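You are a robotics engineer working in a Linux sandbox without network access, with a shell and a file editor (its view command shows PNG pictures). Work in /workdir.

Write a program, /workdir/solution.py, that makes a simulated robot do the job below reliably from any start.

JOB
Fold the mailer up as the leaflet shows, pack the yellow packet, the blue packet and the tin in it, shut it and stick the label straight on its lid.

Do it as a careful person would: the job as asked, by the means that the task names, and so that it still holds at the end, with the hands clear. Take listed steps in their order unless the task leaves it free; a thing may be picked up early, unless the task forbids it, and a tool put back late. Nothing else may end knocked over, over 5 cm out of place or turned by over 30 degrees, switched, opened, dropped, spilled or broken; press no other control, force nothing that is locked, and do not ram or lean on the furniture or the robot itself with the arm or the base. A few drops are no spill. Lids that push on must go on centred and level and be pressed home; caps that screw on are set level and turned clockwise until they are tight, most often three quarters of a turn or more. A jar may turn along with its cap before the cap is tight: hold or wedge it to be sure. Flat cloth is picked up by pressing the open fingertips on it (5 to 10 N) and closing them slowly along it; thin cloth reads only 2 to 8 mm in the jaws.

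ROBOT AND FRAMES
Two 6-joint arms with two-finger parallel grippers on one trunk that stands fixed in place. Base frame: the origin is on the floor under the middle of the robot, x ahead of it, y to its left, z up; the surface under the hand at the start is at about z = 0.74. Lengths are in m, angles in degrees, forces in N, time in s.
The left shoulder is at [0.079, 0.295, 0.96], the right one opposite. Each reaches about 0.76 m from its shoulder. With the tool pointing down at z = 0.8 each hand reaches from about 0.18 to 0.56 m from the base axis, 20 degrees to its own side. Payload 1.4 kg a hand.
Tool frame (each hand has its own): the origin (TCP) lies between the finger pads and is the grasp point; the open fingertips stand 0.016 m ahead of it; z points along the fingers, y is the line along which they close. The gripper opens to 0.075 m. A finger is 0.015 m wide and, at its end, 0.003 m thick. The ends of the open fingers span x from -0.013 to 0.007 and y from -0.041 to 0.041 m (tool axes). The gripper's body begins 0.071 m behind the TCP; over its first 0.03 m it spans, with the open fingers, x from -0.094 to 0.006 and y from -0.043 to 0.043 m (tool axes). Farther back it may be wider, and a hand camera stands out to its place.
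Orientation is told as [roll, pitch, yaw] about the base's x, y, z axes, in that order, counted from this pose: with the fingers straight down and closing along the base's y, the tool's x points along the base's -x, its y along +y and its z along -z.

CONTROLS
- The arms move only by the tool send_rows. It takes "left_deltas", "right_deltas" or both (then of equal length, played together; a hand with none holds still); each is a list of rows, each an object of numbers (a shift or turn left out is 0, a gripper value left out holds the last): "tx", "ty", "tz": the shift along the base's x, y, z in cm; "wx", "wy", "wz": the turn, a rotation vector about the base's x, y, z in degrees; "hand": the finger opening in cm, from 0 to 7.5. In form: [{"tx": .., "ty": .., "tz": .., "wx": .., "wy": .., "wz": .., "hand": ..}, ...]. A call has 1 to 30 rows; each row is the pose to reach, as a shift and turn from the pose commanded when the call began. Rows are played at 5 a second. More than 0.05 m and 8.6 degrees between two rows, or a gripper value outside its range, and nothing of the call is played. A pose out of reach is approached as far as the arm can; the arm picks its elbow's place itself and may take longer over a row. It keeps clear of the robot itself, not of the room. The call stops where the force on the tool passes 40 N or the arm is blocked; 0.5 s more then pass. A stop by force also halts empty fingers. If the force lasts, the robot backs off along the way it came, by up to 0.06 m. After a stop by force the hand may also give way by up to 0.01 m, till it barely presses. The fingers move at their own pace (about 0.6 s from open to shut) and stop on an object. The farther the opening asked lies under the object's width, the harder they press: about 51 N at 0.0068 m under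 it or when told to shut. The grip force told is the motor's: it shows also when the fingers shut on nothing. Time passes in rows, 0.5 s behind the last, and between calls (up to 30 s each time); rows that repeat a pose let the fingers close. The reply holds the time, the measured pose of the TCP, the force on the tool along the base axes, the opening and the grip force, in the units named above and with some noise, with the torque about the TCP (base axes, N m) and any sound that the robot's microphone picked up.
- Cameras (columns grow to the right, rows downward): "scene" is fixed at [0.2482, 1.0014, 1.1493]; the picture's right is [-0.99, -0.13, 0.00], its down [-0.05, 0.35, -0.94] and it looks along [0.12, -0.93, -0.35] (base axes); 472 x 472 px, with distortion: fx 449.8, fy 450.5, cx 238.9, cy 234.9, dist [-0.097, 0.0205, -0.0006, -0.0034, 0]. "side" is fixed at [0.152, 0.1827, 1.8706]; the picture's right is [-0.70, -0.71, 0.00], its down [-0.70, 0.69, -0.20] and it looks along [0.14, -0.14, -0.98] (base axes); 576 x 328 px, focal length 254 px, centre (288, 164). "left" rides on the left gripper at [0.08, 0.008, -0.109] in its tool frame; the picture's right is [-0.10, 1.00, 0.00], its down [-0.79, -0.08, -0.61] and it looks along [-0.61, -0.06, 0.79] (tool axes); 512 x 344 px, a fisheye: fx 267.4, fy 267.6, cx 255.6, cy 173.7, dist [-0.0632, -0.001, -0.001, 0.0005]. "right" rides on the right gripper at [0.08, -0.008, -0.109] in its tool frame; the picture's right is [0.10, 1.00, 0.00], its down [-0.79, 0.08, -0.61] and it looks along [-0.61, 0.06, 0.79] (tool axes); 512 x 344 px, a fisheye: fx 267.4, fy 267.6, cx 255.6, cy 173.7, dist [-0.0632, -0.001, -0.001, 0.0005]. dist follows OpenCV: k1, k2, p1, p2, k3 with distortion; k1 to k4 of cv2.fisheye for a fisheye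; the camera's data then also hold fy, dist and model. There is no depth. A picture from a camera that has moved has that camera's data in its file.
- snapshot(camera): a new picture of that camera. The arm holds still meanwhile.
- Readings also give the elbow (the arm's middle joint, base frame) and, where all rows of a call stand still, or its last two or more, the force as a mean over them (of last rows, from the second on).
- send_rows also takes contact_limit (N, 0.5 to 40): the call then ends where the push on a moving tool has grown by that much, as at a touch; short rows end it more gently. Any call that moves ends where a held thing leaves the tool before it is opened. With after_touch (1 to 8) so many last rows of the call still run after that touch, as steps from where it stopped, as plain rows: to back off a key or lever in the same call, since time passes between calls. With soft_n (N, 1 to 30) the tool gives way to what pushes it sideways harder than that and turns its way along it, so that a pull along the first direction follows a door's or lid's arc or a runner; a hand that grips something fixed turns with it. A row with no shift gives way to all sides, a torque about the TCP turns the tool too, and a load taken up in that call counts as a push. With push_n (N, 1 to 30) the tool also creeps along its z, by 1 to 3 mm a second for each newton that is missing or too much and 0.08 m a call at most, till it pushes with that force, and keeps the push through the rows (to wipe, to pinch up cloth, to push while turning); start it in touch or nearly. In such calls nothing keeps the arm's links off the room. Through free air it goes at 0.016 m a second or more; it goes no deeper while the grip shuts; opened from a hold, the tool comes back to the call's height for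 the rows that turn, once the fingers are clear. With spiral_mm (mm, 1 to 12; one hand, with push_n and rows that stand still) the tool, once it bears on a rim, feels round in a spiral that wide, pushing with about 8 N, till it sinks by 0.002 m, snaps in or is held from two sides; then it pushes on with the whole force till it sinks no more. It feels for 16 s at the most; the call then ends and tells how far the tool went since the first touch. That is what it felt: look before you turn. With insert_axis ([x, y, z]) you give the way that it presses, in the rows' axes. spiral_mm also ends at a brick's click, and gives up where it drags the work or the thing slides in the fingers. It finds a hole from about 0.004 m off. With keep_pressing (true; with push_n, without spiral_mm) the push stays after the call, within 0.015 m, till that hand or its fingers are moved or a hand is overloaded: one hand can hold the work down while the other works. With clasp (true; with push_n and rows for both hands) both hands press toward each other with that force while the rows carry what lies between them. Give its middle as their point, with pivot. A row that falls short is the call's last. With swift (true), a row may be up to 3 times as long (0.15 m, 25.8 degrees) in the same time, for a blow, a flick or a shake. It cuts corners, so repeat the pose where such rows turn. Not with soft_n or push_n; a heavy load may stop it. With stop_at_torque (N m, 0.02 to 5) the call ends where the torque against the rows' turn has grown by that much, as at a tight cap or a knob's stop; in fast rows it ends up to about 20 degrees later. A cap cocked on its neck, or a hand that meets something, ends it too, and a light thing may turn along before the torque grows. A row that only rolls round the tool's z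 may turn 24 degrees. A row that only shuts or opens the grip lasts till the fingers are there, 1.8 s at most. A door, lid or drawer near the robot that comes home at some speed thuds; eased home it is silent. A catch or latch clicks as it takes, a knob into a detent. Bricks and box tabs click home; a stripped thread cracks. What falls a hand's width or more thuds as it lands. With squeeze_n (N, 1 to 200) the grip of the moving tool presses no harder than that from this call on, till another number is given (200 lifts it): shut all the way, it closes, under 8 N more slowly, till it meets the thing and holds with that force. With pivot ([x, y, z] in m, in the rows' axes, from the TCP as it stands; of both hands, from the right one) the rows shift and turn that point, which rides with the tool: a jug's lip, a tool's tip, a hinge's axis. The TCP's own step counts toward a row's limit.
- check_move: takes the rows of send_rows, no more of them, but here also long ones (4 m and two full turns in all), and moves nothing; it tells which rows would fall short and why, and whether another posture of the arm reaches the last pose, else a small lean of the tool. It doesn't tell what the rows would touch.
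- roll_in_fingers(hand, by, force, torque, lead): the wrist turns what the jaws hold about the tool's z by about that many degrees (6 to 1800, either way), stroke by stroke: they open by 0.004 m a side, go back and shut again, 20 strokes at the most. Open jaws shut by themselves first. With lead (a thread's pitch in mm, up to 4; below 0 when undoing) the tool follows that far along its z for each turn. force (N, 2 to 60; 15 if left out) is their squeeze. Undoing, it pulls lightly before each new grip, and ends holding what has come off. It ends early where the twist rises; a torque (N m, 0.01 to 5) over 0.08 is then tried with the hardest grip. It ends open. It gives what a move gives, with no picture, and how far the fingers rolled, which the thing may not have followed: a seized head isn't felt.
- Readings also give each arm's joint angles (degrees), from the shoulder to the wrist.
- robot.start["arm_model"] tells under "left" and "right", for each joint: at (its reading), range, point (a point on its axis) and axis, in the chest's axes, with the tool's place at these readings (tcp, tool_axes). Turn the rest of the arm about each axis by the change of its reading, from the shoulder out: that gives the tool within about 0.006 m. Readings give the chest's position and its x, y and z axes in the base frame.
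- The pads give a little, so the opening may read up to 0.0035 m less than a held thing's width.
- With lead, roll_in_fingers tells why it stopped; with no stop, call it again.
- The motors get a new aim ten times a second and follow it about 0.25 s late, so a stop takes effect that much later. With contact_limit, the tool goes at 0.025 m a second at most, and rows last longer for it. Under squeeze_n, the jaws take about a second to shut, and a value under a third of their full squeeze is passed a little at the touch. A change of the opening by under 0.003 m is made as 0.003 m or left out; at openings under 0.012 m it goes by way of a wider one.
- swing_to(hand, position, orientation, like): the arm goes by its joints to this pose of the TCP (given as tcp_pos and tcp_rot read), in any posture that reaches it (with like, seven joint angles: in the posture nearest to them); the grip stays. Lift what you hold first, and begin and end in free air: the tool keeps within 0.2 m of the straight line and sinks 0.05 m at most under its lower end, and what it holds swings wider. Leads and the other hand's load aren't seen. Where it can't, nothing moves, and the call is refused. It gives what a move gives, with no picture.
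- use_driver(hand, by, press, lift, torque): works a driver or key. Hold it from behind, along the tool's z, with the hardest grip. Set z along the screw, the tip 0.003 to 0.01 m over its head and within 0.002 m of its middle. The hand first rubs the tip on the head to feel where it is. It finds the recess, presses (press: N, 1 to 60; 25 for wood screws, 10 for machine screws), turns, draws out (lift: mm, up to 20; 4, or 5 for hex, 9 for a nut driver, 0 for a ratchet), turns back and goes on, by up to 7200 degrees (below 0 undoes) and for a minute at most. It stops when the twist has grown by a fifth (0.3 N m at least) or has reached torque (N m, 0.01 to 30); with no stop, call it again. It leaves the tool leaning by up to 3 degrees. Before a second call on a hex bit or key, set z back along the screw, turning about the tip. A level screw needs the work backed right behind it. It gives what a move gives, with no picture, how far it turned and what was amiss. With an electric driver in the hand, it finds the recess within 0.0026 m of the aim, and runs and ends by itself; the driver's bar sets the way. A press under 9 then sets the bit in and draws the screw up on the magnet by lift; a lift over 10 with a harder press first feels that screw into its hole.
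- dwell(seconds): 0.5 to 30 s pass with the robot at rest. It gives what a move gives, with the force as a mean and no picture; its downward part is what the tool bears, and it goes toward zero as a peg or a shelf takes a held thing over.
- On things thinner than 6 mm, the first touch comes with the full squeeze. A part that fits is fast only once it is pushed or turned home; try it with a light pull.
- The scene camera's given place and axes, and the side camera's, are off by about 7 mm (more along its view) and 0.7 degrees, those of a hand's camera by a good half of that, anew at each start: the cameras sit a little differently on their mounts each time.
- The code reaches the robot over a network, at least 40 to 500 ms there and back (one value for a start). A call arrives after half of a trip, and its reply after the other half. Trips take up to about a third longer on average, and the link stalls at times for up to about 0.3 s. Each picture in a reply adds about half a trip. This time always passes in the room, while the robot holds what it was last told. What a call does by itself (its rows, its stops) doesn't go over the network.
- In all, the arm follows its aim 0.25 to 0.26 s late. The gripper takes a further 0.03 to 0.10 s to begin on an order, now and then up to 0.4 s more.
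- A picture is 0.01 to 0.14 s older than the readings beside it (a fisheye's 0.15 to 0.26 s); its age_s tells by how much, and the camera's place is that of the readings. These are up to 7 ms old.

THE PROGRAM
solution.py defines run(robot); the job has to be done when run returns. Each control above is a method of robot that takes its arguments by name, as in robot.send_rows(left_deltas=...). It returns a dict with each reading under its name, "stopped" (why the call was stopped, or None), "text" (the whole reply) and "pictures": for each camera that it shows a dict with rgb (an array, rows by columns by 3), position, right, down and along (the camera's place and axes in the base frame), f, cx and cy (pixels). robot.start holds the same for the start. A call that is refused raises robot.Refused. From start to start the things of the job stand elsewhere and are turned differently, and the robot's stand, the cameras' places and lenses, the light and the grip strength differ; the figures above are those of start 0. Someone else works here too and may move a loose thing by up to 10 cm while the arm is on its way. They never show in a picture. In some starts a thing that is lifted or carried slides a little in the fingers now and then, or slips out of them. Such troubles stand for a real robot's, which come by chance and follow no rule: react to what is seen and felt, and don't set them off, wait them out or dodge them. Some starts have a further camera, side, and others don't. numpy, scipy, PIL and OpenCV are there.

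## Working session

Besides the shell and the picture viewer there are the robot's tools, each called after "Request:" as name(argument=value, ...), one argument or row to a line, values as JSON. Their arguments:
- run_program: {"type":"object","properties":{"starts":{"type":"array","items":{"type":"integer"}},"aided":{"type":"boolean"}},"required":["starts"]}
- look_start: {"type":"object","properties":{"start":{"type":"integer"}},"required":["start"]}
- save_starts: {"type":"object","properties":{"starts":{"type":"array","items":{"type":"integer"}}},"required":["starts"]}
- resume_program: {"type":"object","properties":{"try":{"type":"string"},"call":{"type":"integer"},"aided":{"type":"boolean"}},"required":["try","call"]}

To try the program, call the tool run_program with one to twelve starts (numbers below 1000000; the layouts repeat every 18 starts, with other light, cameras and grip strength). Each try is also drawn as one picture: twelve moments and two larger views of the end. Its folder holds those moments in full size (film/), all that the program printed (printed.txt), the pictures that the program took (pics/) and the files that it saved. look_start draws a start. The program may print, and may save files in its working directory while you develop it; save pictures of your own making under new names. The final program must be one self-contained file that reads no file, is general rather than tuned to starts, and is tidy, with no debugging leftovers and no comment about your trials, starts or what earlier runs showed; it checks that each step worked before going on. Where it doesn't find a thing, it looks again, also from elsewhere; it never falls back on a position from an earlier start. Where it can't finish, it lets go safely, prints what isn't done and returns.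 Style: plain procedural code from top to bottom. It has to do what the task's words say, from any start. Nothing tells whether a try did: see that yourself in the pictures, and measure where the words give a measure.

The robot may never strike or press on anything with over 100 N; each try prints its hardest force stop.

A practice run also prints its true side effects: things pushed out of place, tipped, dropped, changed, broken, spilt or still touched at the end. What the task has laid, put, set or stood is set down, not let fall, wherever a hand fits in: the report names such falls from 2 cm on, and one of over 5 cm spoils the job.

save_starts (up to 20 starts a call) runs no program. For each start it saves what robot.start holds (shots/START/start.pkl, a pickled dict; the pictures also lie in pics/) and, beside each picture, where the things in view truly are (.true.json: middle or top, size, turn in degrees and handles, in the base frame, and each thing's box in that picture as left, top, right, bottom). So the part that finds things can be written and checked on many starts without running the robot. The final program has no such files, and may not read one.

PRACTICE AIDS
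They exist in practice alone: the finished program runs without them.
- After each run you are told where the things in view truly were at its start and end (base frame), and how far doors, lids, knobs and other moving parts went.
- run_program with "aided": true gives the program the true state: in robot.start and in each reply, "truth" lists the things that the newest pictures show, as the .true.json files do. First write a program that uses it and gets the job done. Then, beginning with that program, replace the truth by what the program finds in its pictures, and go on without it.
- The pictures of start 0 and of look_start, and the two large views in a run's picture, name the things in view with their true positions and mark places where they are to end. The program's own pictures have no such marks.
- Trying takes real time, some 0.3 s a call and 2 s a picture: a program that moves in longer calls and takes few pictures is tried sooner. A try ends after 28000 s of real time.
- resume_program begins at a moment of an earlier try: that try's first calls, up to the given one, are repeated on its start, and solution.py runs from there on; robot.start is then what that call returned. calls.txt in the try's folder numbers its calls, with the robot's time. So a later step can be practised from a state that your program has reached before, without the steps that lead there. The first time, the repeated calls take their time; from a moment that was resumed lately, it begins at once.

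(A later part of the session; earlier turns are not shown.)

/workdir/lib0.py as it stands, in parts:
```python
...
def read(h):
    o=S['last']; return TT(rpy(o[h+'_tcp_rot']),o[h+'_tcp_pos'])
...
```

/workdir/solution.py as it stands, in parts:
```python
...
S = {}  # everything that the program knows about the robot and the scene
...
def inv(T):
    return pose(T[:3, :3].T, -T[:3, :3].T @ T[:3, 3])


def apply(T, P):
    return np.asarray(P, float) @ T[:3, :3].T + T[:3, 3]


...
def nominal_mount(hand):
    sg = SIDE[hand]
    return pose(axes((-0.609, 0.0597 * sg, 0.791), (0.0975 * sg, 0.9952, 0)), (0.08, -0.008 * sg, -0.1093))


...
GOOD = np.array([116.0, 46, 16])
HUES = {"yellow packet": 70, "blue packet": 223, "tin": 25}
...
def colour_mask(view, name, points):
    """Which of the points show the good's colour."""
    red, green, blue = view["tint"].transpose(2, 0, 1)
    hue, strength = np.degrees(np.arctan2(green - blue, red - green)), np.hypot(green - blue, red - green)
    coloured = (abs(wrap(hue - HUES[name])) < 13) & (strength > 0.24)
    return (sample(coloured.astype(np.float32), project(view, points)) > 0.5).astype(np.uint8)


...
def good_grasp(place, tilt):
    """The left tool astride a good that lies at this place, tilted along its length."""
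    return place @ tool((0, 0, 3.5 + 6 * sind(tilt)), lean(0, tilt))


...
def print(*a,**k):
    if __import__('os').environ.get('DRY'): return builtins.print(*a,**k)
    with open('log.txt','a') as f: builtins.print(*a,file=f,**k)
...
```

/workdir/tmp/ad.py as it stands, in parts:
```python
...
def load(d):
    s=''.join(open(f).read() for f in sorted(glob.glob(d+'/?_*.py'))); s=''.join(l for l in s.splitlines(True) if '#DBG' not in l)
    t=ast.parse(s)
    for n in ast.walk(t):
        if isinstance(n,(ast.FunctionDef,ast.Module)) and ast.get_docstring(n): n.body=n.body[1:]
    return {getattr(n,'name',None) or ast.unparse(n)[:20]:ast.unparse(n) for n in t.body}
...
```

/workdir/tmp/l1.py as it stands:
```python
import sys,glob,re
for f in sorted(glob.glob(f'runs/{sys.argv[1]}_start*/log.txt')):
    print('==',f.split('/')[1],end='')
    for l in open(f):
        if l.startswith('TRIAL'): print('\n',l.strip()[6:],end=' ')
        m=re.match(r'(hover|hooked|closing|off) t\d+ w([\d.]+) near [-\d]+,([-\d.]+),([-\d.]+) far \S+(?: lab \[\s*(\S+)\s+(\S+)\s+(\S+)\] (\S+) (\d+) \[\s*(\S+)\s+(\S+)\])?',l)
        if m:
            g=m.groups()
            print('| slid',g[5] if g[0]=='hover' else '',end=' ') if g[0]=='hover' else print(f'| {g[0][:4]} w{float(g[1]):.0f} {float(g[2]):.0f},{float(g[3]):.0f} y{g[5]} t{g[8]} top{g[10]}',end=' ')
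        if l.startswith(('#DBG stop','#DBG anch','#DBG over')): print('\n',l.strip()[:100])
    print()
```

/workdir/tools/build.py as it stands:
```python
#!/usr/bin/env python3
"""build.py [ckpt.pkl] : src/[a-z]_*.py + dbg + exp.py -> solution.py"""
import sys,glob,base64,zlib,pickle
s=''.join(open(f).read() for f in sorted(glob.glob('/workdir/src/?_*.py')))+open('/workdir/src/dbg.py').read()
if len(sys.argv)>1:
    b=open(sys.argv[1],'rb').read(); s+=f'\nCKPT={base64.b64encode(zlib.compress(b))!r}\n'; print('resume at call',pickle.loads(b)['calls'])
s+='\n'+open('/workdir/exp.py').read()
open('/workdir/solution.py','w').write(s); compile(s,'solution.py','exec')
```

```bash
cd /workdir; sed -n '/^def white_point/,/^def sample/p' src/a_base.py; cat tools/locs.py | head -30; sed -n '/^def mailer_views/,/^GOOD = /p' src/c_see.py
```

```text
def white_point(rgb):
    pixels = rgb[::3, ::3].reshape(-1, 3).astype(float) + 1
    tint = pixels / pixels.mean(1, keepdims=True)
    grey = (np.ptp(tint, axis=1) < 0.25) & (pixels.mean(1) > 70)
    return np.median(tint[grey], 0) if grey.sum() > 100 else np.ones(3)


def view_of(name, picture):
    """A picture with its colours balanced and its camera's best known pose."""
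    view = dict(picture, name=name)
    view["pose"] = pose(axes(picture["along"], picture["right"]), picture["position"])
    if name in HANDS:
        view["joints"] = ik(name, view["pose"] @ inv(nominal_mount(name)))[0]
        view["pose"] = camera_pose(name, view["joints"], S["offset"][name], S["mount"][name])
    colour = cv2.GaussianBlur(picture["rgb"].astype(np.float32), (0, 0), 0.7) / S["white"][name].astype(np.float32)
    view["light"] = colour.mean(2)
    view["tint"] = colour / (view["light"][..., None] + 6)
    red, green, blue = view["tint"].transpose(2, 0, 1)
    view["pink"] = red - green - 2.5 * np.maximum(green - blue - 0.08, 0)
    return view


def camera_pose(hand, q, offset, mount):
    return fk(hand, q + offset) @ nominal_mount(hand) @ nudge(mount)


def look(name):
    return view_of(name, S["robot"].snapshot(camera=name)["pictures"][name])


def project(view, P, T=None):
    """Pixels of base-frame points; T stands in for the camera's pose."""
    T = view["pose"] if T is None else T
    x, y, z = np.moveaxis((np.asarray(P) - T[:3, 3]) @ T[:3, :3], -1, 0)
    if view.get("model") == "fisheye":
        r = np.hypot(x, y) + 1e-12
        t = np.minimum(np.arctan2(r, z), 1.7)
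        scale = t * np.polyval([*view["dist"][::-1], 1], t * t) / r
        u, v = x * scale, y * scale
    else:
        u, v = np.clip(x / np.maximum(z, 1e-6), -1.5, 1.5), np.clip(y / np.maximum(z, 1e-6), -1.5, 1.5)
        if "dist" in view:
            k1, k2, p1, p2, k3 = view["dist"]
            r2 = u * u + v * v
            scale = np.polyval([k3, k2, k1, 1], r2)
            u, v = (u * scale + 2 * p1 * u * v + p2 * (r2 + 2 * u * u),
                    v * scale + p1 * (r2 + 2 * v * v) + 2 * p2 * u * v)
    return np.stack([view["f"] * u + view["cx"], view.get("fy", view["f"]) * v + view["cy"]], -1)


def sample(image, pixels, outside=0.0):
import re,collections,numpy as np,sys,glob,warnings
warnings.simplefilter('ignore')
rows=collections.OrderedDict()
for f in sorted(glob.glob(f'/workdir/runs/{sys.argv[1]}_start*/log.txt')):
    L=open(f).read().splitlines(); ck='start'; i=0; prev=''
    for l in L:
        if l.startswith('CK'): ck=l.split()[1]; i=0
        elif l.startswith('LOC'):
            m=re.match(r'LOC \d+ t\d+ share (\S+) doubt (\S+) moved (\S+) ?(err (\S+) t\S+)?(.*)',l)
            if ck in('start','cal','clear'): continue
            rows.setdefault((ck,prev),[]).append((float(m[1]),float(m[2]),np.abs([float(x) for x in m[3].split(',')]),m[6])); i+=1
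        elif l and not l.startswith((' ','!!','see','#DBG')): prev=l.split()[0]
for k,v in rows.items():
    sh=[x[0] for x in v]; d=[x[1] for x in v]; mv=np.array([x[2] for x in v])
    errs=collections.defaultdict(list)
    for x in v:
        for n,a,b,c in re.findall(r'([a-z ]+) (-?\d+)\((\d+)\)/(-?\d+|nan)',x[3]):
            errs[n.strip()].append((float(a),float(c)))
    print(*k,len(v),'sh %.2f/%.2f'%(min(sh),np.median(sh)),'d %.1f'%max(d),'mv',*mv.max(0).astype(int),' '.join('%s %.0f..%.0f e%.0f'%(n,np.nanmin(np.array(e)[:,0]),np.nanmax(np.array(e)[:,0]),np.nanmax(np.r_[0,abs(np.diff(e).ravel())])) for n,e in errs.items()))
def mailer_views():
    return [weigh(look(name)) for name in ("left", "right", "scene")]


def is_sound(fit):
    return fit[2] > 0.55 and fit[1][:2].max() < 0.003


def keep_fit(fit, unsure):
    """Take over a fit if it is sound, and tell whether it is."""
    if is_sound(fit):
        S["box"] = on_table(*fit[0][:3])
        S["angles"].update({name: fit[0][3 + HINGES.index(name)] for name in unsure})
    return is_sound(fit)


def locate(*unsure):
    """Take the mailer's place, and the angles of the hinges named, from new pictures."""
    views = mailer_views()
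    fit = fit_mailer(views, flat(S["box"]), S["angles"], unsure)
    seen(views, unsure, *fit)  #DBG
    return keep_fit(fit, unsure)


def search_mailer(views, angles, unsure):
    """The fit that starts from the likeliest of the places all around the last known one."""
    shifts = np.arange(-0.12, 0.13, 0.04)
    places = [flat(S["box"]) + change for change in product(shifts, shifts, (-30, -15, 0, 15, 30))]
    print("#DBG wide search")
    return fit_mailer(views, max(places, key=lambda place: coverage(views, state_of(place, angles))), angles, unsure)


def expect(angles):
    """Locate the mailer after a step that should have turned hinges to about these angles, but may not have."""
    views, before = mailer_views(), dict(S["angles"])
    S["angles"].update(angles)
    fit = fit_mailer(views, flat(S["box"]), S["angles"], angles)
    as_before, as_hoped = (coverage(views, state_of(fit[0][:3], hinges)) for hinges in (before, S["angles"]))
    if not is_sound(fit) or as_before > as_hoped + 0.001:
        unchanged = fit_mailer(views, flat(S["box"]), before, angles)
        print("#DBG unchanged?", fit[2], unchanged[2])
        fit = unchanged if is_sound(unchanged) else fit
    if fit[2] < 0.5:
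        fit = max(fit, *(search_mailer(views, hinges, angles) for hinges in (before, S["angles"])), key=lambda f: f[2])
    seen(views, tuple(angles), *fit)  #DBG
    keep_fit(fit, angles)


def find_mailer(*unsure):
    """Locate the mailer while no hand holds it; if it is not where it was, search around, then also from higher up."""
    for _ in range(3):
        views = mailer_views()
        fit = fit_mailer(views, flat(S["box"]), S["angles"], unsure)
        if not is_sound(fit) or fit[2] < 0.62:
            fit = max(fit, search_mailer(views, S["angles"], unsure), key=lambda f: f[2])
        seen(views, unsure, *fit)  #DBG
        if keep_fit(fit, unsure):
            return
        for hand in HANDS:
            higher = shifted(S["aim"][hand], UP * 0.05)
            if can_reach(hand, higher):
                go(hand, higher, rest=4)
    raise Failed("the mailer is not to be seen")


# ---------------------------------------------------------------- seeing the goods and the label

GOOD = np.array([116.0, 46, 16])
```

```bash
cd /workdir; python3 tools/build.py >/dev/null; cat > tmp/g1.py <<'E'
import sys,glob,pickle,os
sys.path.insert(0,'/workdir')
import numpy as np
src=open('/workdir/solution.py').read(); G={}; exec(src,G); globals().update({k:v for k,v in G.items() if k!='print'})
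def ends(view,name,place):
    xs=np.arange(-130,131,2.)
    top=np.array([[(x,y,GOOD[2]) for y in range(-24,25,2)] for x in xs])/1000
    share=colour_mask(view,name,apply(place,top)).mean(1)
    rows=xs[share>0.15]
    return (rows.min()+58,rows.max()-58,share.mean()) if len(rows) else (np.nan,np.nan,0)
out=[]
for d in sorted(glob.glob('/workdir/runs/0[6-9]*_start*')):
    if not os.path.exists(d+'/ck_pack.pkl') and not os.path.exists(d+'/ck_packed.pkl'): continue
    for f in sorted(glob.glob(d+'/loc*.pkl')):
        n=int(f[-6:-4])
        if n<24 or n>45: continue
        L=pickle.load(open(f,'rb'))
        if tuple(L['unsure'])!=('lid',): continue
        v=L['views'][0]; c=apply(inv(L['box']),v['pose'][:3,3])*1000
        if not(-420<c[0]<-350): continue
        S['white']=L['white']
        colour = cv2.GaussianBlur(v["rgb"].astype(np.float32), (0, 0), 0.7) / S["white"]['left'].astype(np.float32)
        v["light"] = colour.mean(2); v["tint"] = colour / (v["light"][..., None] + 6)
        T=v['pose']@inv(nominal_mount('left'))
        Tb=inv(L['box'])@T; tilt=np.degrees(np.arccos(-Tb[2,2]))
        if c[2]>150: continue
        place=T@inv(good_grasp(np.eye(4),tilt))
        r=max(((ends(v,nm,place),nm) for nm in HUES),key=lambda a:a[0][2])
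        out.append((d[-12:],n,r[1],round(tilt),*np.round(r[0],2)))
import collections
for nm in HUES:
    a=np.array([o[4:6] for o in out if o[2]==nm],float); print(nm,len(a),np.nanpercentile(a,[0,5,50,95,100],axis=0).T)
for o in out:
    if not(abs(o[4])<9 and abs(o[5])<9): print(*o)
E
python3 tmp/g1.py
```

```text
yellow packet 44 [[-20. -18. -12.  -8.  -4.]
 [-16. -10.   0.  12.  14.]]
blue packet 45 [[-34.  -20.  -12.   -6.   -4. ]
 [-62.  -15.6  -2.    8.   12. ]]
tin 44 [[-20. -16. -10.  -6.  -4.]
 [-14. -12.  -2.  12.  16.]]
072_start142 31 yellow packet 18 -8.0 12.0 0.3
072_start142 32 tin 18 -8.0 12.0 0.23
072_start142 33 blue packet 18 -10.0 8.0 0.26
072_start143 32 yellow packet 19 -14.0 2.0 0.28
072_start143 33 tin 18 -12.0 0.0 0.21
072_start143 34 blue packet 18 -14.0 -2.0 0.26
072_start147 32 yellow packet 19 -12.0 -2.0 0.27
072_start147 33 blue packet 18 -14.0 -6.0 0.26
072_start147 34 tin 19 -12.0 -6.0 0.19
072_start150 32 yellow packet 18 -16.0 -10.0 0.25
072_start150 33 blue packet 18 -16.0 -12.0 0.24
072_start150 34 tin 18 -16.0 -14.0 0.2
072_start155 34 blue packet 18 -14.0 -16.0 0.22
072_start155 35 yellow packet 18 -14.0 -12.0 0.24
072_start155 36 tin 18 -14.0 -12.0 0.18
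072_start156 32 blue packet 27 -14.0 -4.0 0.25
072_start156 33 tin 19 -10.0 -2.0 0.21
072_start156 34 yellow packet 18 -10.0 0.0 0.28
080_start163 31 blue packet 19 -20.0 -8.0 0.27
080_start163 32 yellow packet 19 -20.0 -2.0 0.3
080_start163 33 tin 19 -20.0 -8.0 0.22
080_start164 38 blue packet 19 -16.0 2.0 0.29
080_start164 39 yellow packet 19 -16.0 0.0 0.3
080_start164 40 tin 18 -14.0 4.0 0.23
080_start166 34 tin 18 -10.0 -8.0 0.18
080_start166 35 blue packet 18 -12.0 -10.0 0.22
080_start166 36 yellow packet 19 -10.0 -6.0 0.25
080_start167 31 tin 19 -14.0 4.0 0.26
080_start167 32 yellow packet 19 -10.0 8.0 0.31
080_start167 33 blue packet 19 -10.0 6.0 0.3
080_start169 34 tin 18 -12.0 14.0 0.26
080_start169 35 yellow packet 18 -12.0 12.0 0.33
080_start169 36 blue packet 18 -10.0 12.0 0.3
080_start171 37 blue packet 18 -12.0 -6.0 0.22
080_start171 38 yellow packet 18 -16.0 -8.0 0.25
080_start171 39 tin 18 -10.0 0.0 0.2
080_start174 32 blue packet 26 -20.0 -14.0 0.24
080_start174 33 tin 18 -18.0 -12.0 0.21
080_start174 34 yellow packet 18 -18.0 -8.0 0.27
080_start175 31 tin 18 -14.0 -6.0 0.21
080_start175 32 yellow packet 18 -18.0 -10.0 0.27
080_start175 33 blue packet 18 -18.0 -12.0 0.22
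080_start177 34 tin 18 -10.0 -2.0 0.21
080_start177 35 yellow packet 18 -12.0 0.0 0.28
080_start177 36 blue packet 18 -12.0 -4.0 0.25
080_start189 39 blue packet 18 -12.0 -8.0 0.23
080_start189 40 yellow packet 18 -12.0 -4.0 0.26
080_start189 41 tin 18 -12.0 -6.0 0.2
084_start201 32 yellow packet 18 -12.0 -2.0 0.28
084_start201 33 blue packet 19 -12.0 -2.0 0.26
084_start204 30 yellow packet 18 -16.0 -6.0 0.23
084_start204 31 blue packet 18 -28.0 -62.0 0.13
084_start204 32 blue packet 18 -18.0 -10.0 0.22
084_start204 33 tin 18 -16.0 -8.0 0.18
084_start208 31 yellow packet 18 -14.0 0.0 0.29
084_start208 32 blue packet 18 -14.0 -2.0 0.27
084_start208 33 tin 18 -14.0 -4.0 0.23
084_start209 34 yellow packet 19 -14.0 10.0 0.32
084_start209 35 blue packet 19 -14.0 8.0 0.31
084_start209 36 tin 18 -14.0 10.0 0.25
084_start214 33 yellow packet 18 -14.0 -10.0 0.25
084_start214 34 blue packet 18 -14.0 -12.0 0.22
084_start214 35 tin 18 -12.0 -6.0 0.21
084_start215 32 yellow packet 19 -12.0 0.0 0.28
084_start224 35 yellow packet 18 -14.0 2.0 0.29
084_start224 36 blue packet 18 -14.0 -2.0 0.25
084_start224 37 tin 18 -14.0 -4.0 0.21
084_start227 34 yellow packet 19 -14.0 -10.0 0.26
084_start227 35 blue packet 19 -14.0 -10.0 0.25
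084_start227 36 tin 19 -14.0 -14.0 0.19
084_start232 33 yellow packet 18 -6.0 14.0 0.27
084_start232 35 tin 18 -4.0 16.0 0.21
091_start243 39 yellow packet 19 -8.0 12.0 0.31
091_start243 40 blue packet 19 -8.0 10.0 0.28
091_start243 41 tin 19 -6.0 12.0 0.24
091_start254 36 yellow packet 18 -10.0 -4.0 0.25
091_start254 37 blue packet 18 -10.0 -4.0 0.24
091_start254 38 tin 18 -10.0 -6.0 0.2
091_start255 33 yellow packet 18 -12.0 -4.0 0.27
091_start255 34 blue packet 18 -12.0 -8.0 0.24
091_start255 35 tin 18 -10.0 -2.0 0.21
091_start256 35 yellow packet 18 -10.0 2.0 0.29
091_start256 36 blue packet 18 -10.0 0.0 0.27
091_start256 37 tin 18 -10.0 -2.0 0.21
091_start258 32 yellow packet 18 -14.0 2.0 0.3
091_start258 33 blue packet 18 -14.0 2.0 0.28
091_start258 34 tin 18 -14.0 -2.0 0.22
091_start261 41 yellow packet 18 -12.0 -8.0 0.26
091_start261 42 blue packet 18 -14.0 -10.0 0.24
091_start261 43 tin 18 -14.0 -12.0 0.2
091_start262 31 yellow packet 18 -12.0 -4.0 0.23
091_start262 32 blue packet 18 -12.0 -6.0 0.21
091_start262 33 tin 18 -10.0 -4.0 0.18
091_start266 32 yellow packet 18 -18.0 -16.0 0.24
091_start266 33 blue packet 18 -16.0 -12.0 0.25
091_start266 34 tin 18 -16.0 -12.0 0.2
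091_start267 34 blue packet 18 -34.0 -58.0 0.15
091_start267 35 tin 18 -10.0 -8.0 0.19
091_start268 32 yellow packet 18 -16.0 -2.0 0.29
091_start268 33 blue packet 18 -14.0 -2.0 0.27
091_start268 34 tin 18 -14.0 -2.0 0.23
091_start269 32 yellow packet 18 -12.0 0.0 0.28
091_start269 33 blue packet 18 -10.0 0.0 0.27
```

```bash
cd /workdir; grep -n -A14 "CK lean" runs/084_start204/log.txt | cut -c1-130 | tail -8;  grep -n -A26 "CK lean" runs/084_start204/log.txt | cut -c1-130 | tail -12; echo; grep -A22 "CK lean" runs/084_start232/log.txt | cut -c1-130 | tail -14; python3 - <<'E'
import pickle,numpy as np
for n in (30,31,32):
    d=pickle.load(open(f'/workdir/runs/084_start204/loc{n}.pkl','rb'))
    print(n,{k:(v['centre'],v.get('yaw'),v.get('tilt')) for k,v in d['truth'].items() if k in('packet','tin','mailer')})
E
grep -l "slipped\|left the tool" runs/*/log.txt; grep -h "left the tool" runs/0[6-9]*/log.txt | cut -c1-170 | sort | uniq -c
```

```text
172-see tin [ 0.523  0.538 75.069] err -6,0,0.7
173-see blue packet [ 0.44   0.537 74.876] err -6,-3,-0.5
174-see tin [ 0.519  0.538 74.249] err -6,-3,-0.1
175-see yellow packet [ 0.301  0.516 64.722] err 1,-4,0.4
176-see yellow packet [ 0.303  0.524 64.486] err -7,-6,0.1
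177-picked l t687 -450,-56,5 e -1,-2,-1 F 0,0,0 w44.6 lid=-23 |416 84 741 -83 t0
178-LOC 30 t695 share 0.86 doubt 1.6 moved -2,0,-1 err 2.0,1.3,-0.6 t0 lid -22(1)/nan
179-set l t702 4,0,6 e -0,-4,-2 F -0,-0,4 w44.6  |416 84 741 -83 t0
180-#DBG inside yellow packet 0.14583333333333334
181-packed l t710 -265,3,76 e 1,-1,0 F 1,-3,0 w74.6  |419 85 741 -84 t0
182-see blue packet [ 0.438  0.542 75.466] err -10,-6,0.1
183-see tin [ 0.518  0.541 73.856] err -8,-5,-0.5
184-picked l t724 -448,75,5 e 0,-1,-0 F 0,-1,0 w44.6 lid=-22 |419 85 741 -84 t0
185-!! stopped in row 30 (left hand): the held thing left the tool; the commanded pose is now the measured one
186-#DBG stop [] stopped in row 30 (left hand): the held thing left the tool; the commanded pose is now the measured one
187-LOC 31 t734 share 0.90 doubt 1.7 moved -2,2,-1 err 0.1,-0.1,-0.3 t0 lid -21(1)/nan
188-#DBG inside blue packet 0.0
189-packed l t740 -268,3,77 e -2,-1,1 F 0,1,0 w74.9  |419 85 741 -84 t0
190-see tin [ 0.517  0.54  74.291] err -7,-6,-0.1
191-see blue packet [ 0.389  0.363 96.953] err 3,-0,-0.4

see blue packet [  0.301   0.538 105.376] err -6,-3,0.4
see tin [  0.459   0.539 104.744] err 6,5,-0.2
picked l t716 -461,-53,3 e 1,-2,-3 F -0,1,0 w44.5 lid=-22 |404 107 741 -80 t0
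LOC 34 t726 share 0.70 doubt 1.6 moved -1,-2,0 err -1.9,0.6,0.8 t0 lid -21(2)/nan
set l t734 5,2,27 e 1,-2,3 F -0,-0,6 w44.4  |404 108 741 -80 t0
#DBG inside blue packet 0.1840277777777778
packed l t741 -267,1,76 e -1,-3,0 F -1,-2,-0 w75.0  |404 108 741 -80 t0
see tin [  0.462   0.542 105.945] err 9,2,1.0
picked l t757 -442,110,1 e 0,-2,-4 F -0,-0,0 w45.5 lid=-22 |404 108 741 -80 t0
!! stopped in row 5 (left hand): the held thing left the tool; the commanded pose is now the measured one
#DBG stop [] stopped in row 5 (left hand): the held thing left the tool; the commanded pose is now the measured one
see tin [  0.463   0.539 108.435] err 6,1,1.5
see tin [  0.462   0.54  107.354] err 8,1,0.4
picked l t782 -440,110,2 e 0,-2,-4 F -0,0,-0 w45.4 lid=-22 |404 108 741 -80 t0
30 {'mailer': ([0.416, 0.084, 0.741], -83.0, 0), 'packet': ([0.447, 0.525, 0.748], -105.0, 0), 'tin': ([0.526, 0.526, 0.748], -106.0, 0)}
31 {'mailer': ([0.419, 0.085, 0.741], -84.0, 0), 'packet': ([0.393, 0.355, 0.748], 97.0, 0), 'tin': ([0.526, 0.526, 0.748], -106.0, 0)}
32 {'mailer': ([0.419, 0.085, 0.741], -84.0, 0), 'packet': ([0.398, 0.357, 0.781], -84.0, 3), 'tin': ([0.526, 0.526, 0.748], -106.0, 0)}
runs/062_start101/log.txt
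runs/062_start104/log.txt
runs/062_start109/log.txt
runs/063_start114/log.txt
runs/063_start116/log.txt
runs/063_start119/log.txt
runs/065_start114/log.txt
runs/071_start134/log.txt
runs/071_start140/log.txt
runs/071_start141/log.txt
runs/072_start142/log.txt
runs/072_start147/log.txt
runs/072_start150/log.txt
runs/072_start153/log.txt
runs/080_start177/log.txt
runs/080_start189/log.txt
runs/084_start204/log.txt
runs/084_start206/log.txt
runs/084_start214/log.txt
runs/084_start224/log.txt
runs/084_start232/log.txt
runs/088_start243/log.txt
runs/091_start243/log.txt
runs/091_start255/log.txt
runs/091_start261/log.txt
runs/091_start266/log.txt
runs/091_start267/log.txt
runs/091_start268/log.txt
      1 !! stopped in row 1 (left hand): the held thing left the tool; the commanded pose is now the measured one
      1 !! stopped in row 1 (right hand): the held thing left the tool; the commanded pose is now the measured one
      1 !! stopped in row 10 (right hand): the held thing left the tool; the commanded pose is now the measured one
      1 !! stopped in row 11 (right hand): the held thing left the tool; the commanded pose is now the measured one
      5 !! stopped in row 2 (right hand): the held thing left the tool; the commanded pose is now the measured one
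      1 !! stopped in row 3 (left hand): the held thing left the tool; the commanded pose is now the measured one
      1 !! stopped in row 30 (left hand): the held thing left the tool; the commanded pose is now the measured one
      5 !! stopped in row 4 (left hand): the held thing left the tool; the commanded pose is now the measured one
      1 !! stopped in row 4 (right hand): the held thing left the tool; the commanded pose is now the measured one
      3 !! stopped in row 5 (left hand): the held thing left the tool; the commanded pose is now the measured one
      1 !! stopped in row 5 (right hand): the held thing left the tool; the commanded pose is now the measured one
      1 #DBG stop [] stopped in row 1 (left hand): the held thing left the tool; the commanded pose is now the measured one
      1 #DBG stop [] stopped in row 3 (left hand): the held thing left the tool; the commanded pose is now the measured one
      1 #DBG stop [] stopped in row 30 (left hand): the held thing left the tool; the commanded pose is now the measured one
      5 #DBG stop [] stopped in row 4 (left hand): the held thing left the tool; the commanded pose is now the measured one
      2 #DBG stop [] stopped in row 5 (left hand): the held thing left the tool; the commanded pose is now the measured one
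      1 #DBG stop left stopped in row 1 (right hand): the held thing left the tool; the commanded pose is now the measured one []
      1 #DBG stop left stopped in row 10 (right hand): the held thing left the tool; the commanded pose is now the measured one []
      1 #DBG stop left stopped in row 11 (right hand): the held thing left the tool; the commanded pose is now the measured one []
      5 #DBG stop left stopped in row 2 (right hand): the held thing left the tool; the commanded pose is now the measured one []
      1 #DBG stop left stopped in row 4 (right hand): the held thing left the tool; the commanded pose is now the measured one []
      1 #DBG stop left stopped in row 5 (left hand): the held thing left the tool; the commanded pose is now the measured one []
      1 #DBG stop left stopped in row 5 (right hand): the held thing left the tool; the commanded pose is now the measured one []
      1 #DBG stop right stopped in row 1 (right hand): the held thing left the tool; the commanded pose is now the measured one []
      1 #DBG stop right stopped in row 10 (right hand): the held thing left the tool; the commanded pose is now the measured one []
      1 #DBG stop right stopped in row 11 (right hand): the held thing left the tool; the commanded pose is now the measured one []
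      5 #DBG stop right stopped in row 2 (right hand): the held thing left the tool; the commanded pose is now the measured one []
      1 #DBG stop right stopped in row 4 (right hand): the held thing left the tool; the commanded pose is now the measured one []
      1 #DBG stop right stopped in row 5 (left hand): the held thing left the tool; the commanded pose is now the measured one []
      1 #DBG stop right stopped in row 5 (right hand): the held thing left the tool; the commanded pose is now the measured one []
```

```bash
cd /workdir; sed -n '/^def start_up/,/^def joint_path/p' src/a_base.py; sed -n '/^def glide_path/,/^def spot_blank/p' src/b_blank.py
```

```text
def start_up(robot):
    S.clear()
    S.update(robot=robot, reply=robot.start, white={}, clicks=0, adrift=set())
    S.update(angles=dict.fromkeys(HINGES, 0), goods={}, packed=[], feeder=np.eye(4))
    S["offset"] = {h: np.zeros(6) for h in HANDS}
    S["mount"] = {h: np.zeros(6) for h in HANDS}
    S["slack"] = {h: np.zeros(6) for h in HANDS}
    S["push"] = {h: np.zeros(3) for h in HANDS}
    S["tip"] = {h: np.array([0, 0, 0.016]) for h in HANDS}
    S["grip"] = {h: OPEN for h in HANDS}
    S["sent"] = {h: read_pose(h) for h in HANDS}
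    S["aim"] = dict(S["sent"])
    for name, picture in robot.start["pictures"].items():
        S["white"][name] = white_point(picture["rgb"])


def send(commands, options):
    """Play commanded poses and finger openings as rows. Gives the row at which they ended early, else 0."""
    calls = {}
    for hand, poses in commands.items():
        base, rows = S["sent"][hand], []
        for T, opening in poses:
            values = [*((T[:3, 3] - base[:3, 3]) * 100), *np.degrees(rotvec(T[:3, :3] @ base[:3, :3].T)), opening / 10]
            rows.append(dict(zip(("tx", "ty", "tz", "wx", "wy", "wz", "hand"), map(float, values))))
        calls[hand + "_deltas"] = rows
    reply = S["reply"] = S["robot"].send_rows(**calls, **options)
    S["clicks"] += len(re.findall("click", "".join(re.findall("heard:.*", reply["text"]))))
    short = {hand: text for hand in HANDS for key, text in reply.items() if key.startswith(hand + " hand out of reach")}
    ended = reply["stopped"] or "".join(short.values())
    row = int(re.search(r"row (\d+)", ended + " row 1")[1]) if ended else 0
    if ended: print("#DBG stop", list(short), ended)  #DBG
    for hand in HANDS:
        if reply["stopped"] or hand in short:
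            S["sent"][hand], S["aim"][hand], S["push"][hand] = read_pose(hand), true_pose(hand), np.zeros(3)
            S["adrift"].add(hand)
        elif hand in commands:
            S["sent"][hand] = commands[hand][row - 1][0]
            S["aim"][hand] = true_pose(hand) if row else S["aim"][hand]
    return row


def anchor(hand):
    """After a stop the commanded pose is known only roughly: set it to the pose that was read."""
    if hand in S["adrift"] and not S["push"][hand].any() and ik(hand, read_pose(hand))[1] > 3:
        position, orientation, joints = (S["reply"][hand + key] for key in ("_tcp_pos", "_tcp_rot", "_joint angles"))
        with suppress(S["robot"].Refused):
            S["robot"].swing_to(hand=hand, position=position, orientation=orientation, like=joints)
            print("#DBG anchored", hand, (read_pose(hand) - S["sent"][hand])[:3, 3] * 1000)
            S["sent"][hand], S["aim"][hand] = read_pose(hand), true_pose(hand)
            S["adrift"].remove(hand)


def command(hand, T, push):
    """The pose to ask for so that the tool comes to T and presses there with the force `push`."""
    q = ik(hand, T)[0]
    bend = jacobian(hand, q, apply(T, S["tip"][hand]))[:, :3] @ push / STIFFNESS
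    return fk(hand, q - S["offset"][hand] + LAG * S["slack"][hand] + bend)


def move(paths, grips=None, step=0.035, twist=7.0, rest=2, patience=8, **options):
    """Lead the hands side by side through their waypoints, and take the way up again where it is cut short.

    A waypoint is a true tool pose, or a tuple of such a pose, the force to press with and maybe the fingers' opening.
    """
    for hand in paths:
        anchor(hand)
    S["grip"].update(grips or {})
    resting = {hand: [(S["aim"][hand], S["push"][hand])] for hand in HANDS}
    rows = {hand: [(S["aim"][hand], S["push"][hand], S["grip"][hand])] for hand in paths}
    for i in range(max(map(len, paths.values()))):
        legs, count = {}, 1
        for hand, path in paths.items():
            end = path[min(i, len(path) - 1)]
            end = end if isinstance(end, tuple) else (end, np.zeros(3))
            A, f, v, B, g, w = legs[hand] = (*rows[hand][-1], *end, rows[hand][-1][2])[:6]
            d, a = gap(A, B)
            far, round_ = gap(command(hand, A, f), command(hand, B, g))
            needed = max(d / step, a / twist, far / 0.04, round_ / 7.2, np.linalg.norm(g - f) / 3, abs(w - v) / 9)
            count = max(count, int(np.ceil(needed - 1e-3)))
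        for hand, (A, f, v, B, g, w) in legs.items():
            shares = np.arange(1, count + 1) / count
            rows[hand] += [(between(A, B, s), f + (g - f) * s, v + (w - v) * s) for s in shares]
    commands = {}
    dbg_rows(rows)  #DBG
    for hand, poses in rows.items():
        before, commands[hand] = ik(hand, poses[0][0])[0], []
        for T, push, opening in poses[1:]:
            q = ik(hand, T)[0]
            S["slack"][hand] = np.clip(S["slack"][hand] + (q - before) / (0.5 * LAG), -1, 1)
            commands[hand].append((command(hand, T, push), opening))
            before = q
        commands[hand] += commands[hand][-1:] * rest
        S["aim"][hand], S["push"][hand], S["grip"][hand] = poses[-1]
    for i in range(0, len(commands[hand]), 30):
        row = send({h: c[i:i + 30] for h, c in commands.items()}, options)
        stop = S["reply"]["stopped"]
        if row and (stop or i + row < len(rows[hand]) - 1):
            patience -= 3 if stop and "left the tool" not in stop else 1
            if patience < 0:
                raise Failed("an arm cannot go on: " + (stop or "its way is out of reach"))
            remaining = {h: poses[min(i + row + (not stop), len(poses) - 1):] for h, poses in rows.items()}
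            grips = {h: poses[0][2] for h, poses in remaining.items()}
            return move(resting | remaining, grips, step, twist, rest, patience, **options)
        if row:
            return


def go(hand, path, grip=None, **options):
    """Lead one hand through a waypoint or a list of them."""
    path = path if isinstance(path, list) else [path]
    move({hand: path}, None if grip is None else {hand: grip}, **options)


def joint_path(hand, A, B):
def glide_path(hand, T):
    """Through free air, by the joints, never lower than the lower end, and over the feeder."""
    floor = min(S["aim"][hand][2, 3], T[2, 3])
    path = [shifted(P, UP * max(0, floor - P[2, 3])) for P in joint_path(hand, S["aim"][hand], T)]
    if min(room_to_feeder(*balls(hand, P)) for P in path) > 0.03:
        return path
    print("#DBG over the feeder", hand)
    return [shifted(P, UP * max(0, TABLE + 0.125 - P[2, 3])) for P in [S["aim"][hand]] + path] + [T]


def glide(hand, T, grip=None):
    go(hand, glide_path(hand, T), grip, rest=4)


def overlook(hand, point, far):
    """A picture of a point from as nearly above as the hand's camera gets."""
    for tilt in range(-12, 60, 4):
        R = lean(radial(hand, point)[1], tilt)
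        T = pose(R, point - R @ (nominal_mount(hand)[:3, 3] + far * unit((-0.33, 0, 1))))
        if can_reach(hand, T, 12):
            glide(hand, T, OPEN)
            break
    return look(hand)


def spot_blank():
```

```bash
cd /workdir; for f in runs/09*/log.txt runs/084*/log.txt; do grep -B2 -A2 "^!! .*left the tool" $f | grep -v "left the tool" | grep -v '^--' | awk -v f=$f '{printf "%s ", $1} END{if (NR) print " <-" f}'; done; for f in runs/091*/log.txt; do echo $f $(grep -h "DBG again\|anchored\|over the feeder\|wide search\|unchanged" $f | cut -c6-45 | tr '\n' ';'); done; python3 tmp/l1.py 091
```

```text
over shut #DBG  <-runs/091_start255/log.txt
picked LOC #DBG  <-runs/091_start266/log.txt
see picked LOC  <-runs/084_start204/log.txt
over shut shut  <-runs/084_start224/log.txt
see picked see  <-runs/084_start232/log.txt
runs/091_start243/log.txt over the feeder right;
runs/091_start254/log.txt
runs/091_start255/log.txt anchored left [0. 0. 0.];anchored right [0. 0. 0.];
runs/091_start256/log.txt again the label could not be taken off i;
runs/091_start258/log.txt over the feeder right;
runs/091_start261/log.txt over the feeder right;unchanged? 0.7885714285714286 0.78638941;again the tuck flap could not be folded ;
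runs/091_start262/log.txt again the label could not be taken off i;
runs/091_start263/log.txt
runs/091_start266/log.txt anchored left [0. 0. 0.];anchored right [0. 0. 0.];
runs/091_start267/log.txt again the lid could not be tucked in ();
runs/091_start268/log.txt
runs/091_start269/log.txt
== 091_start243
 #DBG over the feeder right
| slid 0. | hook w75 -28,8 y6. t0 top25. | clos w22 -30,7 y6. t0 top24. | off w0 31,108 y36. t77 top125. 
== 091_start254| slid 0. | hook w75 -32,7 y4. t0 top22. | clos w21 -31,9 y4. t21 top31. | off w0 30,109 y32. t78 top132. 
== 091_start255
 #DBG stop [] stopped in row 4 (left hand): the held thing left the tool; the commanded pose is now t

 #DBG anchored left [0. 0. 0.]

 #DBG anchored right [0. 0. 0.]
| slid -0. | hook w75 -27,10 y6. t0 top25. | clos w21 -29,9 y5. t0 top25. | off w0 32,109 y36. t77 top126. 
== 091_start256| slid 0. | hook w75 -28,10 y6. t0 top24. | clos w21 -29,9 y20. t0 top0. | off w0 30,109 y20. t0 top0. | slid 20. | hook w75 -8,10 y25. t0 top24. | clos w19 -9,8 y26. t0 top24. | off w0 50,109 y54. t77 top126. 
== 091_start258
 #DBG over the feeder right
| slid 0. | hook w75 -30,10 y6. t0 top25. | clos w21 -30,9 y6. t0 top25. | off w0 28,110 y35. t77 top125. 
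== 091_start261
 #DBG over the feeder right
| slid 0. | hook w75 -29,8 y6. t0 top24. | clos w22 -28,8 y7. t0 top26. | off w0 31,107 y36. t77 top125. 
== 091_start262| slid 0. | hook w75 -29,7 y5. t1 top23. | clos w19 -25,8 y16. t0 top0. | off w0 33,107 y16. t0 top0. | slid 16. | hook w75 -13,7 y20. t0 top23. | clos w22 -10,8 y23. t19 top31. | off w0 48,106 y51. t77 top127. 
== 091_start263| slid 0. | hook w75 -27,8 y7. t0 top25. | clos w21 -28,7 y7. t2 top26. | off w0 32,108 y36. t77 top125. 
== 091_start266
 #DBG stop [] stopped in row 1 (left hand): the held thing left the tool; the commanded pose is now t

 #DBG anchored left [0. 0. 0.]

 #DBG anchored right [0. 0. 0.]
| slid 0. | hook w75 -31,8 y6. t0 top27. | clos w22 -30,9 y7. t0 top25. | off w0 31,109 y37. t78 top126. 
== 091_start267| slid 0. | hook w75 -28,7 y5. t0 top25. | clos w22 -29,5 y5. t0 top25. | off w0 32,108 y34. t78 top127. 
== 091_start268| slid -0. | hook w75 -31,8 y5. t0 top24. | clos w20 -31,8 y6. t0 top25. | off w0 29,109 y35. t78 top127. 
== 091_start269| slid 0. | hook w75 -28,8 y6. t0 top24. | clos w20 -29,7 y4. t26 top31. | off w0 30,107 y34. t78 top124. 
```

```bash
cd /workdir; for t in pressed home; do grep -h "^$t l" runs/07[2-9]*/log.txt runs/0[89]*/log.txt | awk '{split($4,a,","); split($6,e,","); print a[3]"/"e[3]}' | sort -n | uniq -c | awk '{printf "%s x%s  ",$2,$1}'; echo; done; grep "^pressed l" runs/07[2-9]*/log.txt runs/0[89]*/log.txt | awk '{split($6,e,","); if (e[3]>8) print}' | cut -c1-150; cat src/f_label.py
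```

```text
68/-3 x8  69/-2 x16  70/-0 x1  70/-1 x11  71/-0 x4  71/0 x2  72/1 x4  89/18 x2  90/19 x1  96/25 x1  
71/-6 x7  72/-5 x13  73/-4 x12  74/-3 x7  75/-2 x4  104/27 x1  
runs/072_start142/log.txt:pressed l t1014 -8,-22,90 e 2,35,19 F -1,2,11 w74.6 lid=35 tf=95 llw=92 rlw=88 |348 108 761 -79 t22
runs/080_start189/log.txt:pressed l t1088 -2,-23,96 e 8,35,25 F -1,-1,15 w71.9 lid=27 tf=101 llw=96 rlw=96 |381 64 746 -83 t5
runs/091_start267/log.txt:pressed l t910 -9,-38,89 e 1,20,18 F -3,-3,17 w73.6 tf=106 lid=67 llw=89 rlw=90 |401 100 741 -81 t0
runs/091_start267/log.txt:pressed l t935 -10,-39,89 e -0,19,18 F -4,-3,19 w74.0 tf=106 lid=68 llw=89 rlw=89 |389 98 741 -77 t0


# ---------------------------------------------------------------- the label

FREE = 72  # mm of the label that stick out of the jaws


def label_pose(frame, way, y, z, pitch, opening=0, finger=-1, down=0):
    """A waypoint for the finger on the label's sticky side (-1) or on its face (1); way is the tool's roll and skew."""
    R = turn((1, 0, 0), -pitch) @ turn(UP, way[1]) @ axes((0, 1, 0), (way[0], 0, 0))
    return frame @ tool((0, y, z), R, (0, finger * np.sign(R[1, 1]) * opening / 2, 16)), -down * UP, opening


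def lid_frame(box):
    """Where the label belongs on the shut mailer."""
    return box @ pose(p=(0.012, 0, 0.075))


def label_ease(box, way):
    """How well within reach the label can be taken and laid this way."""
    taking = ((-51, 45, 76, OPEN), (-51, -13, 76, OPEN), (-28, 10, 76), (30, 110, 76))
    laying = ((10, 77, 60), (-22, 9, 60), (-22, 9, 90, 30), (22, 0, 95, 44, 1), (8, 40, 90, 75, 1))
    taking = [label_pose(S["feeder"], way, *values)[0] for values in taking]
    laying = [label_pose(lid_frame(box), way, *values)[0] for values in laying]
    covers = [balls("right", T) for T in taking]
    stand = min((from_block(centres, *STAND) - radii).min() for centres, radii in covers)
    return min(20, stand * 1000 - 12, *(spare("right", T) for T in taking + laying)) - 0.4 * abs(way[1])


LABEL_WAYS = [(roll, skew) for roll in (1, -1) for skew in range(-20, 21, 5)]


def push_mailer(goal):
    """Push the shut mailer to the right with the open left fingers."""
    R, start = lean(0, 45), S["box"]
    use_tip("left")
    glide("left", at((-165, 0, 150), lean(0, 40)), 70)
    go("left", at((-120, 0, 25), R), rest=0)
    go("left", [between(start, goal, s) @ tool((-90, 0, 25), R) for s in np.linspace(0, 1, 6)], step=0.012)
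    S["box"] = goal
    go("left", [at((-120, 0, 40), R), at((-165, 0, 150), lean(0, 40))])


def take_label(way):
    """Hook the label's overhanging end up with one finger, pinch it with the other, and peel it off the feeder."""
    def near(y, z, opening=OPEN, down=0):
        return label_pose(place, way, y, z, 76, opening, -1, down)

    use_tip("right")
    place = S["feeder"]
    glide("right", near(-51, 45)[0], OPEN)
    view = look("right")
    fits = [fit_label(view, place @ pose(p=(0, y, 0))) for y in (0, 0.015, 0.03)]
    place = next((fit for fit in fits if fit is not None), None)
    lab2("hover")  #DBG
    if place is None:
        search_label()
        return False
    for y in (30, 0):  # pressed down, its far part stays put while the end is raised
        go("right", near(y, 10, 0), step=0.02, rest=0)
        go("right", [near(y, 0, 0, down) for down in (0, 6, 6, 0)] + [near(y, 10, 0)], step=0.004, rest=0)
    go("right", near(-51, 30), step=0.02, rest=0)
    go("right", near(-51, -13), step=0.008)
    go("right", [near(-41, -13), near(-39, -3)], step=0.002)
    go("right", [near(-36, 2.5), near(-32.5, 7), near(-29.5, 10)], step=0.0015)
    look("right"); lab2("hooked")  #DBG
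    go("right", [near(-31, 10, 69), near(-30.5, 10, 34), near(-29.5, 10, 20)], step=0.001, rest=4, squeeze_n=8)
    look("right"); lab2("closing")  #DBG
    if width("right") > 25:  # it has doubled up between the fingers
        go("right", [near(-38, 10, 50), near(-45, 0), near(-53, 0)], step=0.002, squeeze_n=200)
        go("right", near(-53, 45), step=0.008)
        return False
    go("right", [near(-28, 11, opening) for opening in (15, 10, 5, 0)], rest=4, squeeze_n=200)
    go("right", near(-18, 40, 0), step=0.005, rest=0)
    go("right", [near(10, 70, 0), near(30, 110, 0)], step=0.008, rest=4)
    view = look("right")
    lab2("off")  #DBG
    spots = apply(place, np.array(list(product((-24, -18, -12, 12, 18, 24), (25, 30, 35, 40), [0]))) / 1000)
    print("#DBG spots", np.median(sample(view["light"], project(view, spots))) / np.percentile(view["light"], 70))
    return np.median(sample(view["light"], project(view, spots))) < 0.8 * np.percentile(view["light"], 70)


def lay_label(way):
    """Set the label's free end on the lid, roll it down, and peel the fingers off it."""
    def place(*values):
        return label_pose(lid_frame(S["box"]), way, *values)

    def swung(angle, radius, lift=0):
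        return place(46.5 - radius * cosd(angle), radius * sind(angle) + lift, 60)

    glide("right", swung(60, FREE, 45)[0])
    known = S["box"]
    find_mailer()
    if gap(known, S["box"])[0] < 0.015:  # the earlier pictures were taken from nearer by
        S["box"] = known
    go("right", swung(60, FREE, 25), rest=0)
    lab("above")  #DBG
    go("right", swung(60, FREE, -4), step=0.004)
    rolling = [swung(angle, FREE - less, -less) for angle, less in ((50, 3), (40, 3), (30, 3), (20, 2.5))]
    go("right", rolling + [swung(8, FREE - 3)], step=0.005)
    lab("laid")  #DBG
    go("right", [place(-22, 9, 60 + opening, opening) for opening in range(6, 31, 6)], step=0.005)
    for y in (22, 8):
        go("right", place(y, 7, 92, y + 22, 1), rest=1)
        go("right", [place(y, 0, 95, y + 22, 1, down) for down in (0, 4, 4, 0)], step=0.004, rest=0)
        go("right", place(y, 7, 95, y + 22, 1) if y > 8 else place(y, 0, 95, y + 22, 1, 4))
    go("right", [place(8, 0, 95, opening, 1, 4) for opening in range(33, 76, 3)])
    go("right", [place(8, 0, 95, 75, 1), place(8, 40, 90, 75, 1)], step=0.006)
    lab("lifted")  #DBG


def press_label(way):
    """Press the label down all along its length."""
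    def place(y, z, down=0):
        return label_pose(lid_frame(S["box"]), way, y, z, pitch, 0, 1, down)

    def ease(pitch):
        return min(10, *(spare("right", label_pose(lid_frame(S["box"]), way, y, 0, pitch)[0]) for y in (-40, 40)))

    pitch = max((90, 80, 70, 60), key=ease)
    go("right", place(0, 30), rest=0)
    for y in (0, 10, 20, 30, 40, -10, -20, -30, -40):
        go("right", place(y, 9), rest=0)
        go("right", [place(y, 0), place(y, 0, 5), place(y, 0, 5), place(y, 0), place(y, 9)], step=0.004, rest=0)
    go("right", label_pose(lid_frame(S["box"]), way, 0, 50, 70)[0])
    lab("pressed")  #DBG


def label_mailer():
    """Move the mailer over to the feeder, stick the label on, and see that it lies straight on the shut lid."""
    search_label()
    glide("right", parked("right"))
    x, y = S["box"][0, 3] + 0.02, max(S["feeder"][1, 3] + 0.21, -0.06)
    goals = [on_table(x, y, yaw) for yaw in (-82, -72, -62)]
    push_mailer(max(goals, key=lambda box: max(label_ease(box, way) for way in LABEL_WAYS)))
    find_mailer()
    glide("left", parked("left"), OPEN)
    checkpoint("pushed")  #DBG
    way = max(LABEL_WAYS, key=lambda way: label_ease(S["box"], way))
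    print("#DBG way", way, label_ease(S["box"], way), flat(S["box"]))
    repeat(take_label, "the label could not be taken off its feeder", way, times=6)
    lay_label(way)
    press_label(way)
    place = find_stuck_label(overlook("right", lid_frame(S["box"])[:3, 3], 0.25))
    glide("right", parked("right"), OPEN)
    if place is None or abs(place[2]) > 6:
        raise Failed("the label does not lie straight on the lid")
    if not locate("lid") or S["angles"]["lid"] < 82:
        raise Failed("the lid is not seen to be shut")
```

```bash
cd /workdir; sed -n '/^def lab2/,$p' runs/090_start250/solution.py | tail -n +6 | cut -c1-220 | head -60; for s in 250 253; do sed -n '/CK set_out/,$p' runs/090_start$s/log.txt | cut -c1-110 | head -34; done
```

```text
def flatten(place, way, N=6):
    for y in (30, 0):
        P=lambda z,d=0: label_pose(place, way, y, z, 76, 0, -1, d)
        go("right", P(10), step=0.02, rest=0)
        go("right", [P(0), P(0,N), P(0,N), P(0), P(10)], step=0.004, rest=0)
    go("right", label_pose(place, way, -20, 45, 76, 0), rest=0)
def hover(way):
    use_tip("right"); place=S['feeder']
    go("right", label_pose(place, way, -51, 45, 76, OPEN))
    view = look("right"); lab2('hover')
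    fits = [fit_label(view, place @ pose(p=(0, y, 0))) for y in (0, 0.015, 0.03)]
    return next((fit for fit in fits if fit is not None), None)
def trial(way,N,dy):
    place=hover(way)
    if place is None or apply(inv(S['feeder']),place[:3,3])[1]>.02: raise Failed('slid')
    if N: flatten(place,way,N)
    print('TRIAL',N,dy)
    def near(y, z, opening=OPEN): return label_pose(place, way, y+dy, z, 76, opening)
    go("right", [near(-51, 30), near(-51, -13)], step=0.008)
    go("right", [near(-41, -13), near(-39, -3)], step=0.002)
    go("right", [near(-36, 2.5), near(-32.5, 7), near(-29.5,10.5), near(-27.5,12)], step=0.0015)
    look("right"); lab2("hooked")
    go("right", [near(-29, 12, 69), near(-28.5, 12, 34), near(-27.5, 12, 20)], step=0.001, rest=4, squeeze_n=8)
    look("right"); lab2("closing")
    go("right", [near(-30, 11, 30), near(-33, 8,50), near(-38,3), near(-43, -5)], step=0.002,squeeze_n=200,rest=0)
    go("right", [near(-53, -5), near(-53, 45)], step=0.008,rest=0)
def trials():
    S['box']=on_table(.43,max(S['feeder'][1,3]+.21,-.06),-82)
    way = max(LABEL_WAYS, key=lambda way: label_ease(S["box"], way))
    glide("right", label_pose(S['feeder'], way, -51, 45, 76, OPEN)[0], OPEN)
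    for N,dy in ((0,0),(6,0),(6,3),(6,-3),(6,5),(12,3),(12,7)): trial(way,N,dy)
    hover(way)
_run,_start_up=run,start_up
def start_up(robot):
    _start_up(robot); S['truth']=robot.start.get('truth'); S['t0']=tbox()
def body(robot):
    start_up(robot)
    calibrate(); search_label(); checkpoint('lab')
    trials()
def run(robot):
    guarded(lambda:body(Counter(robot)))
```

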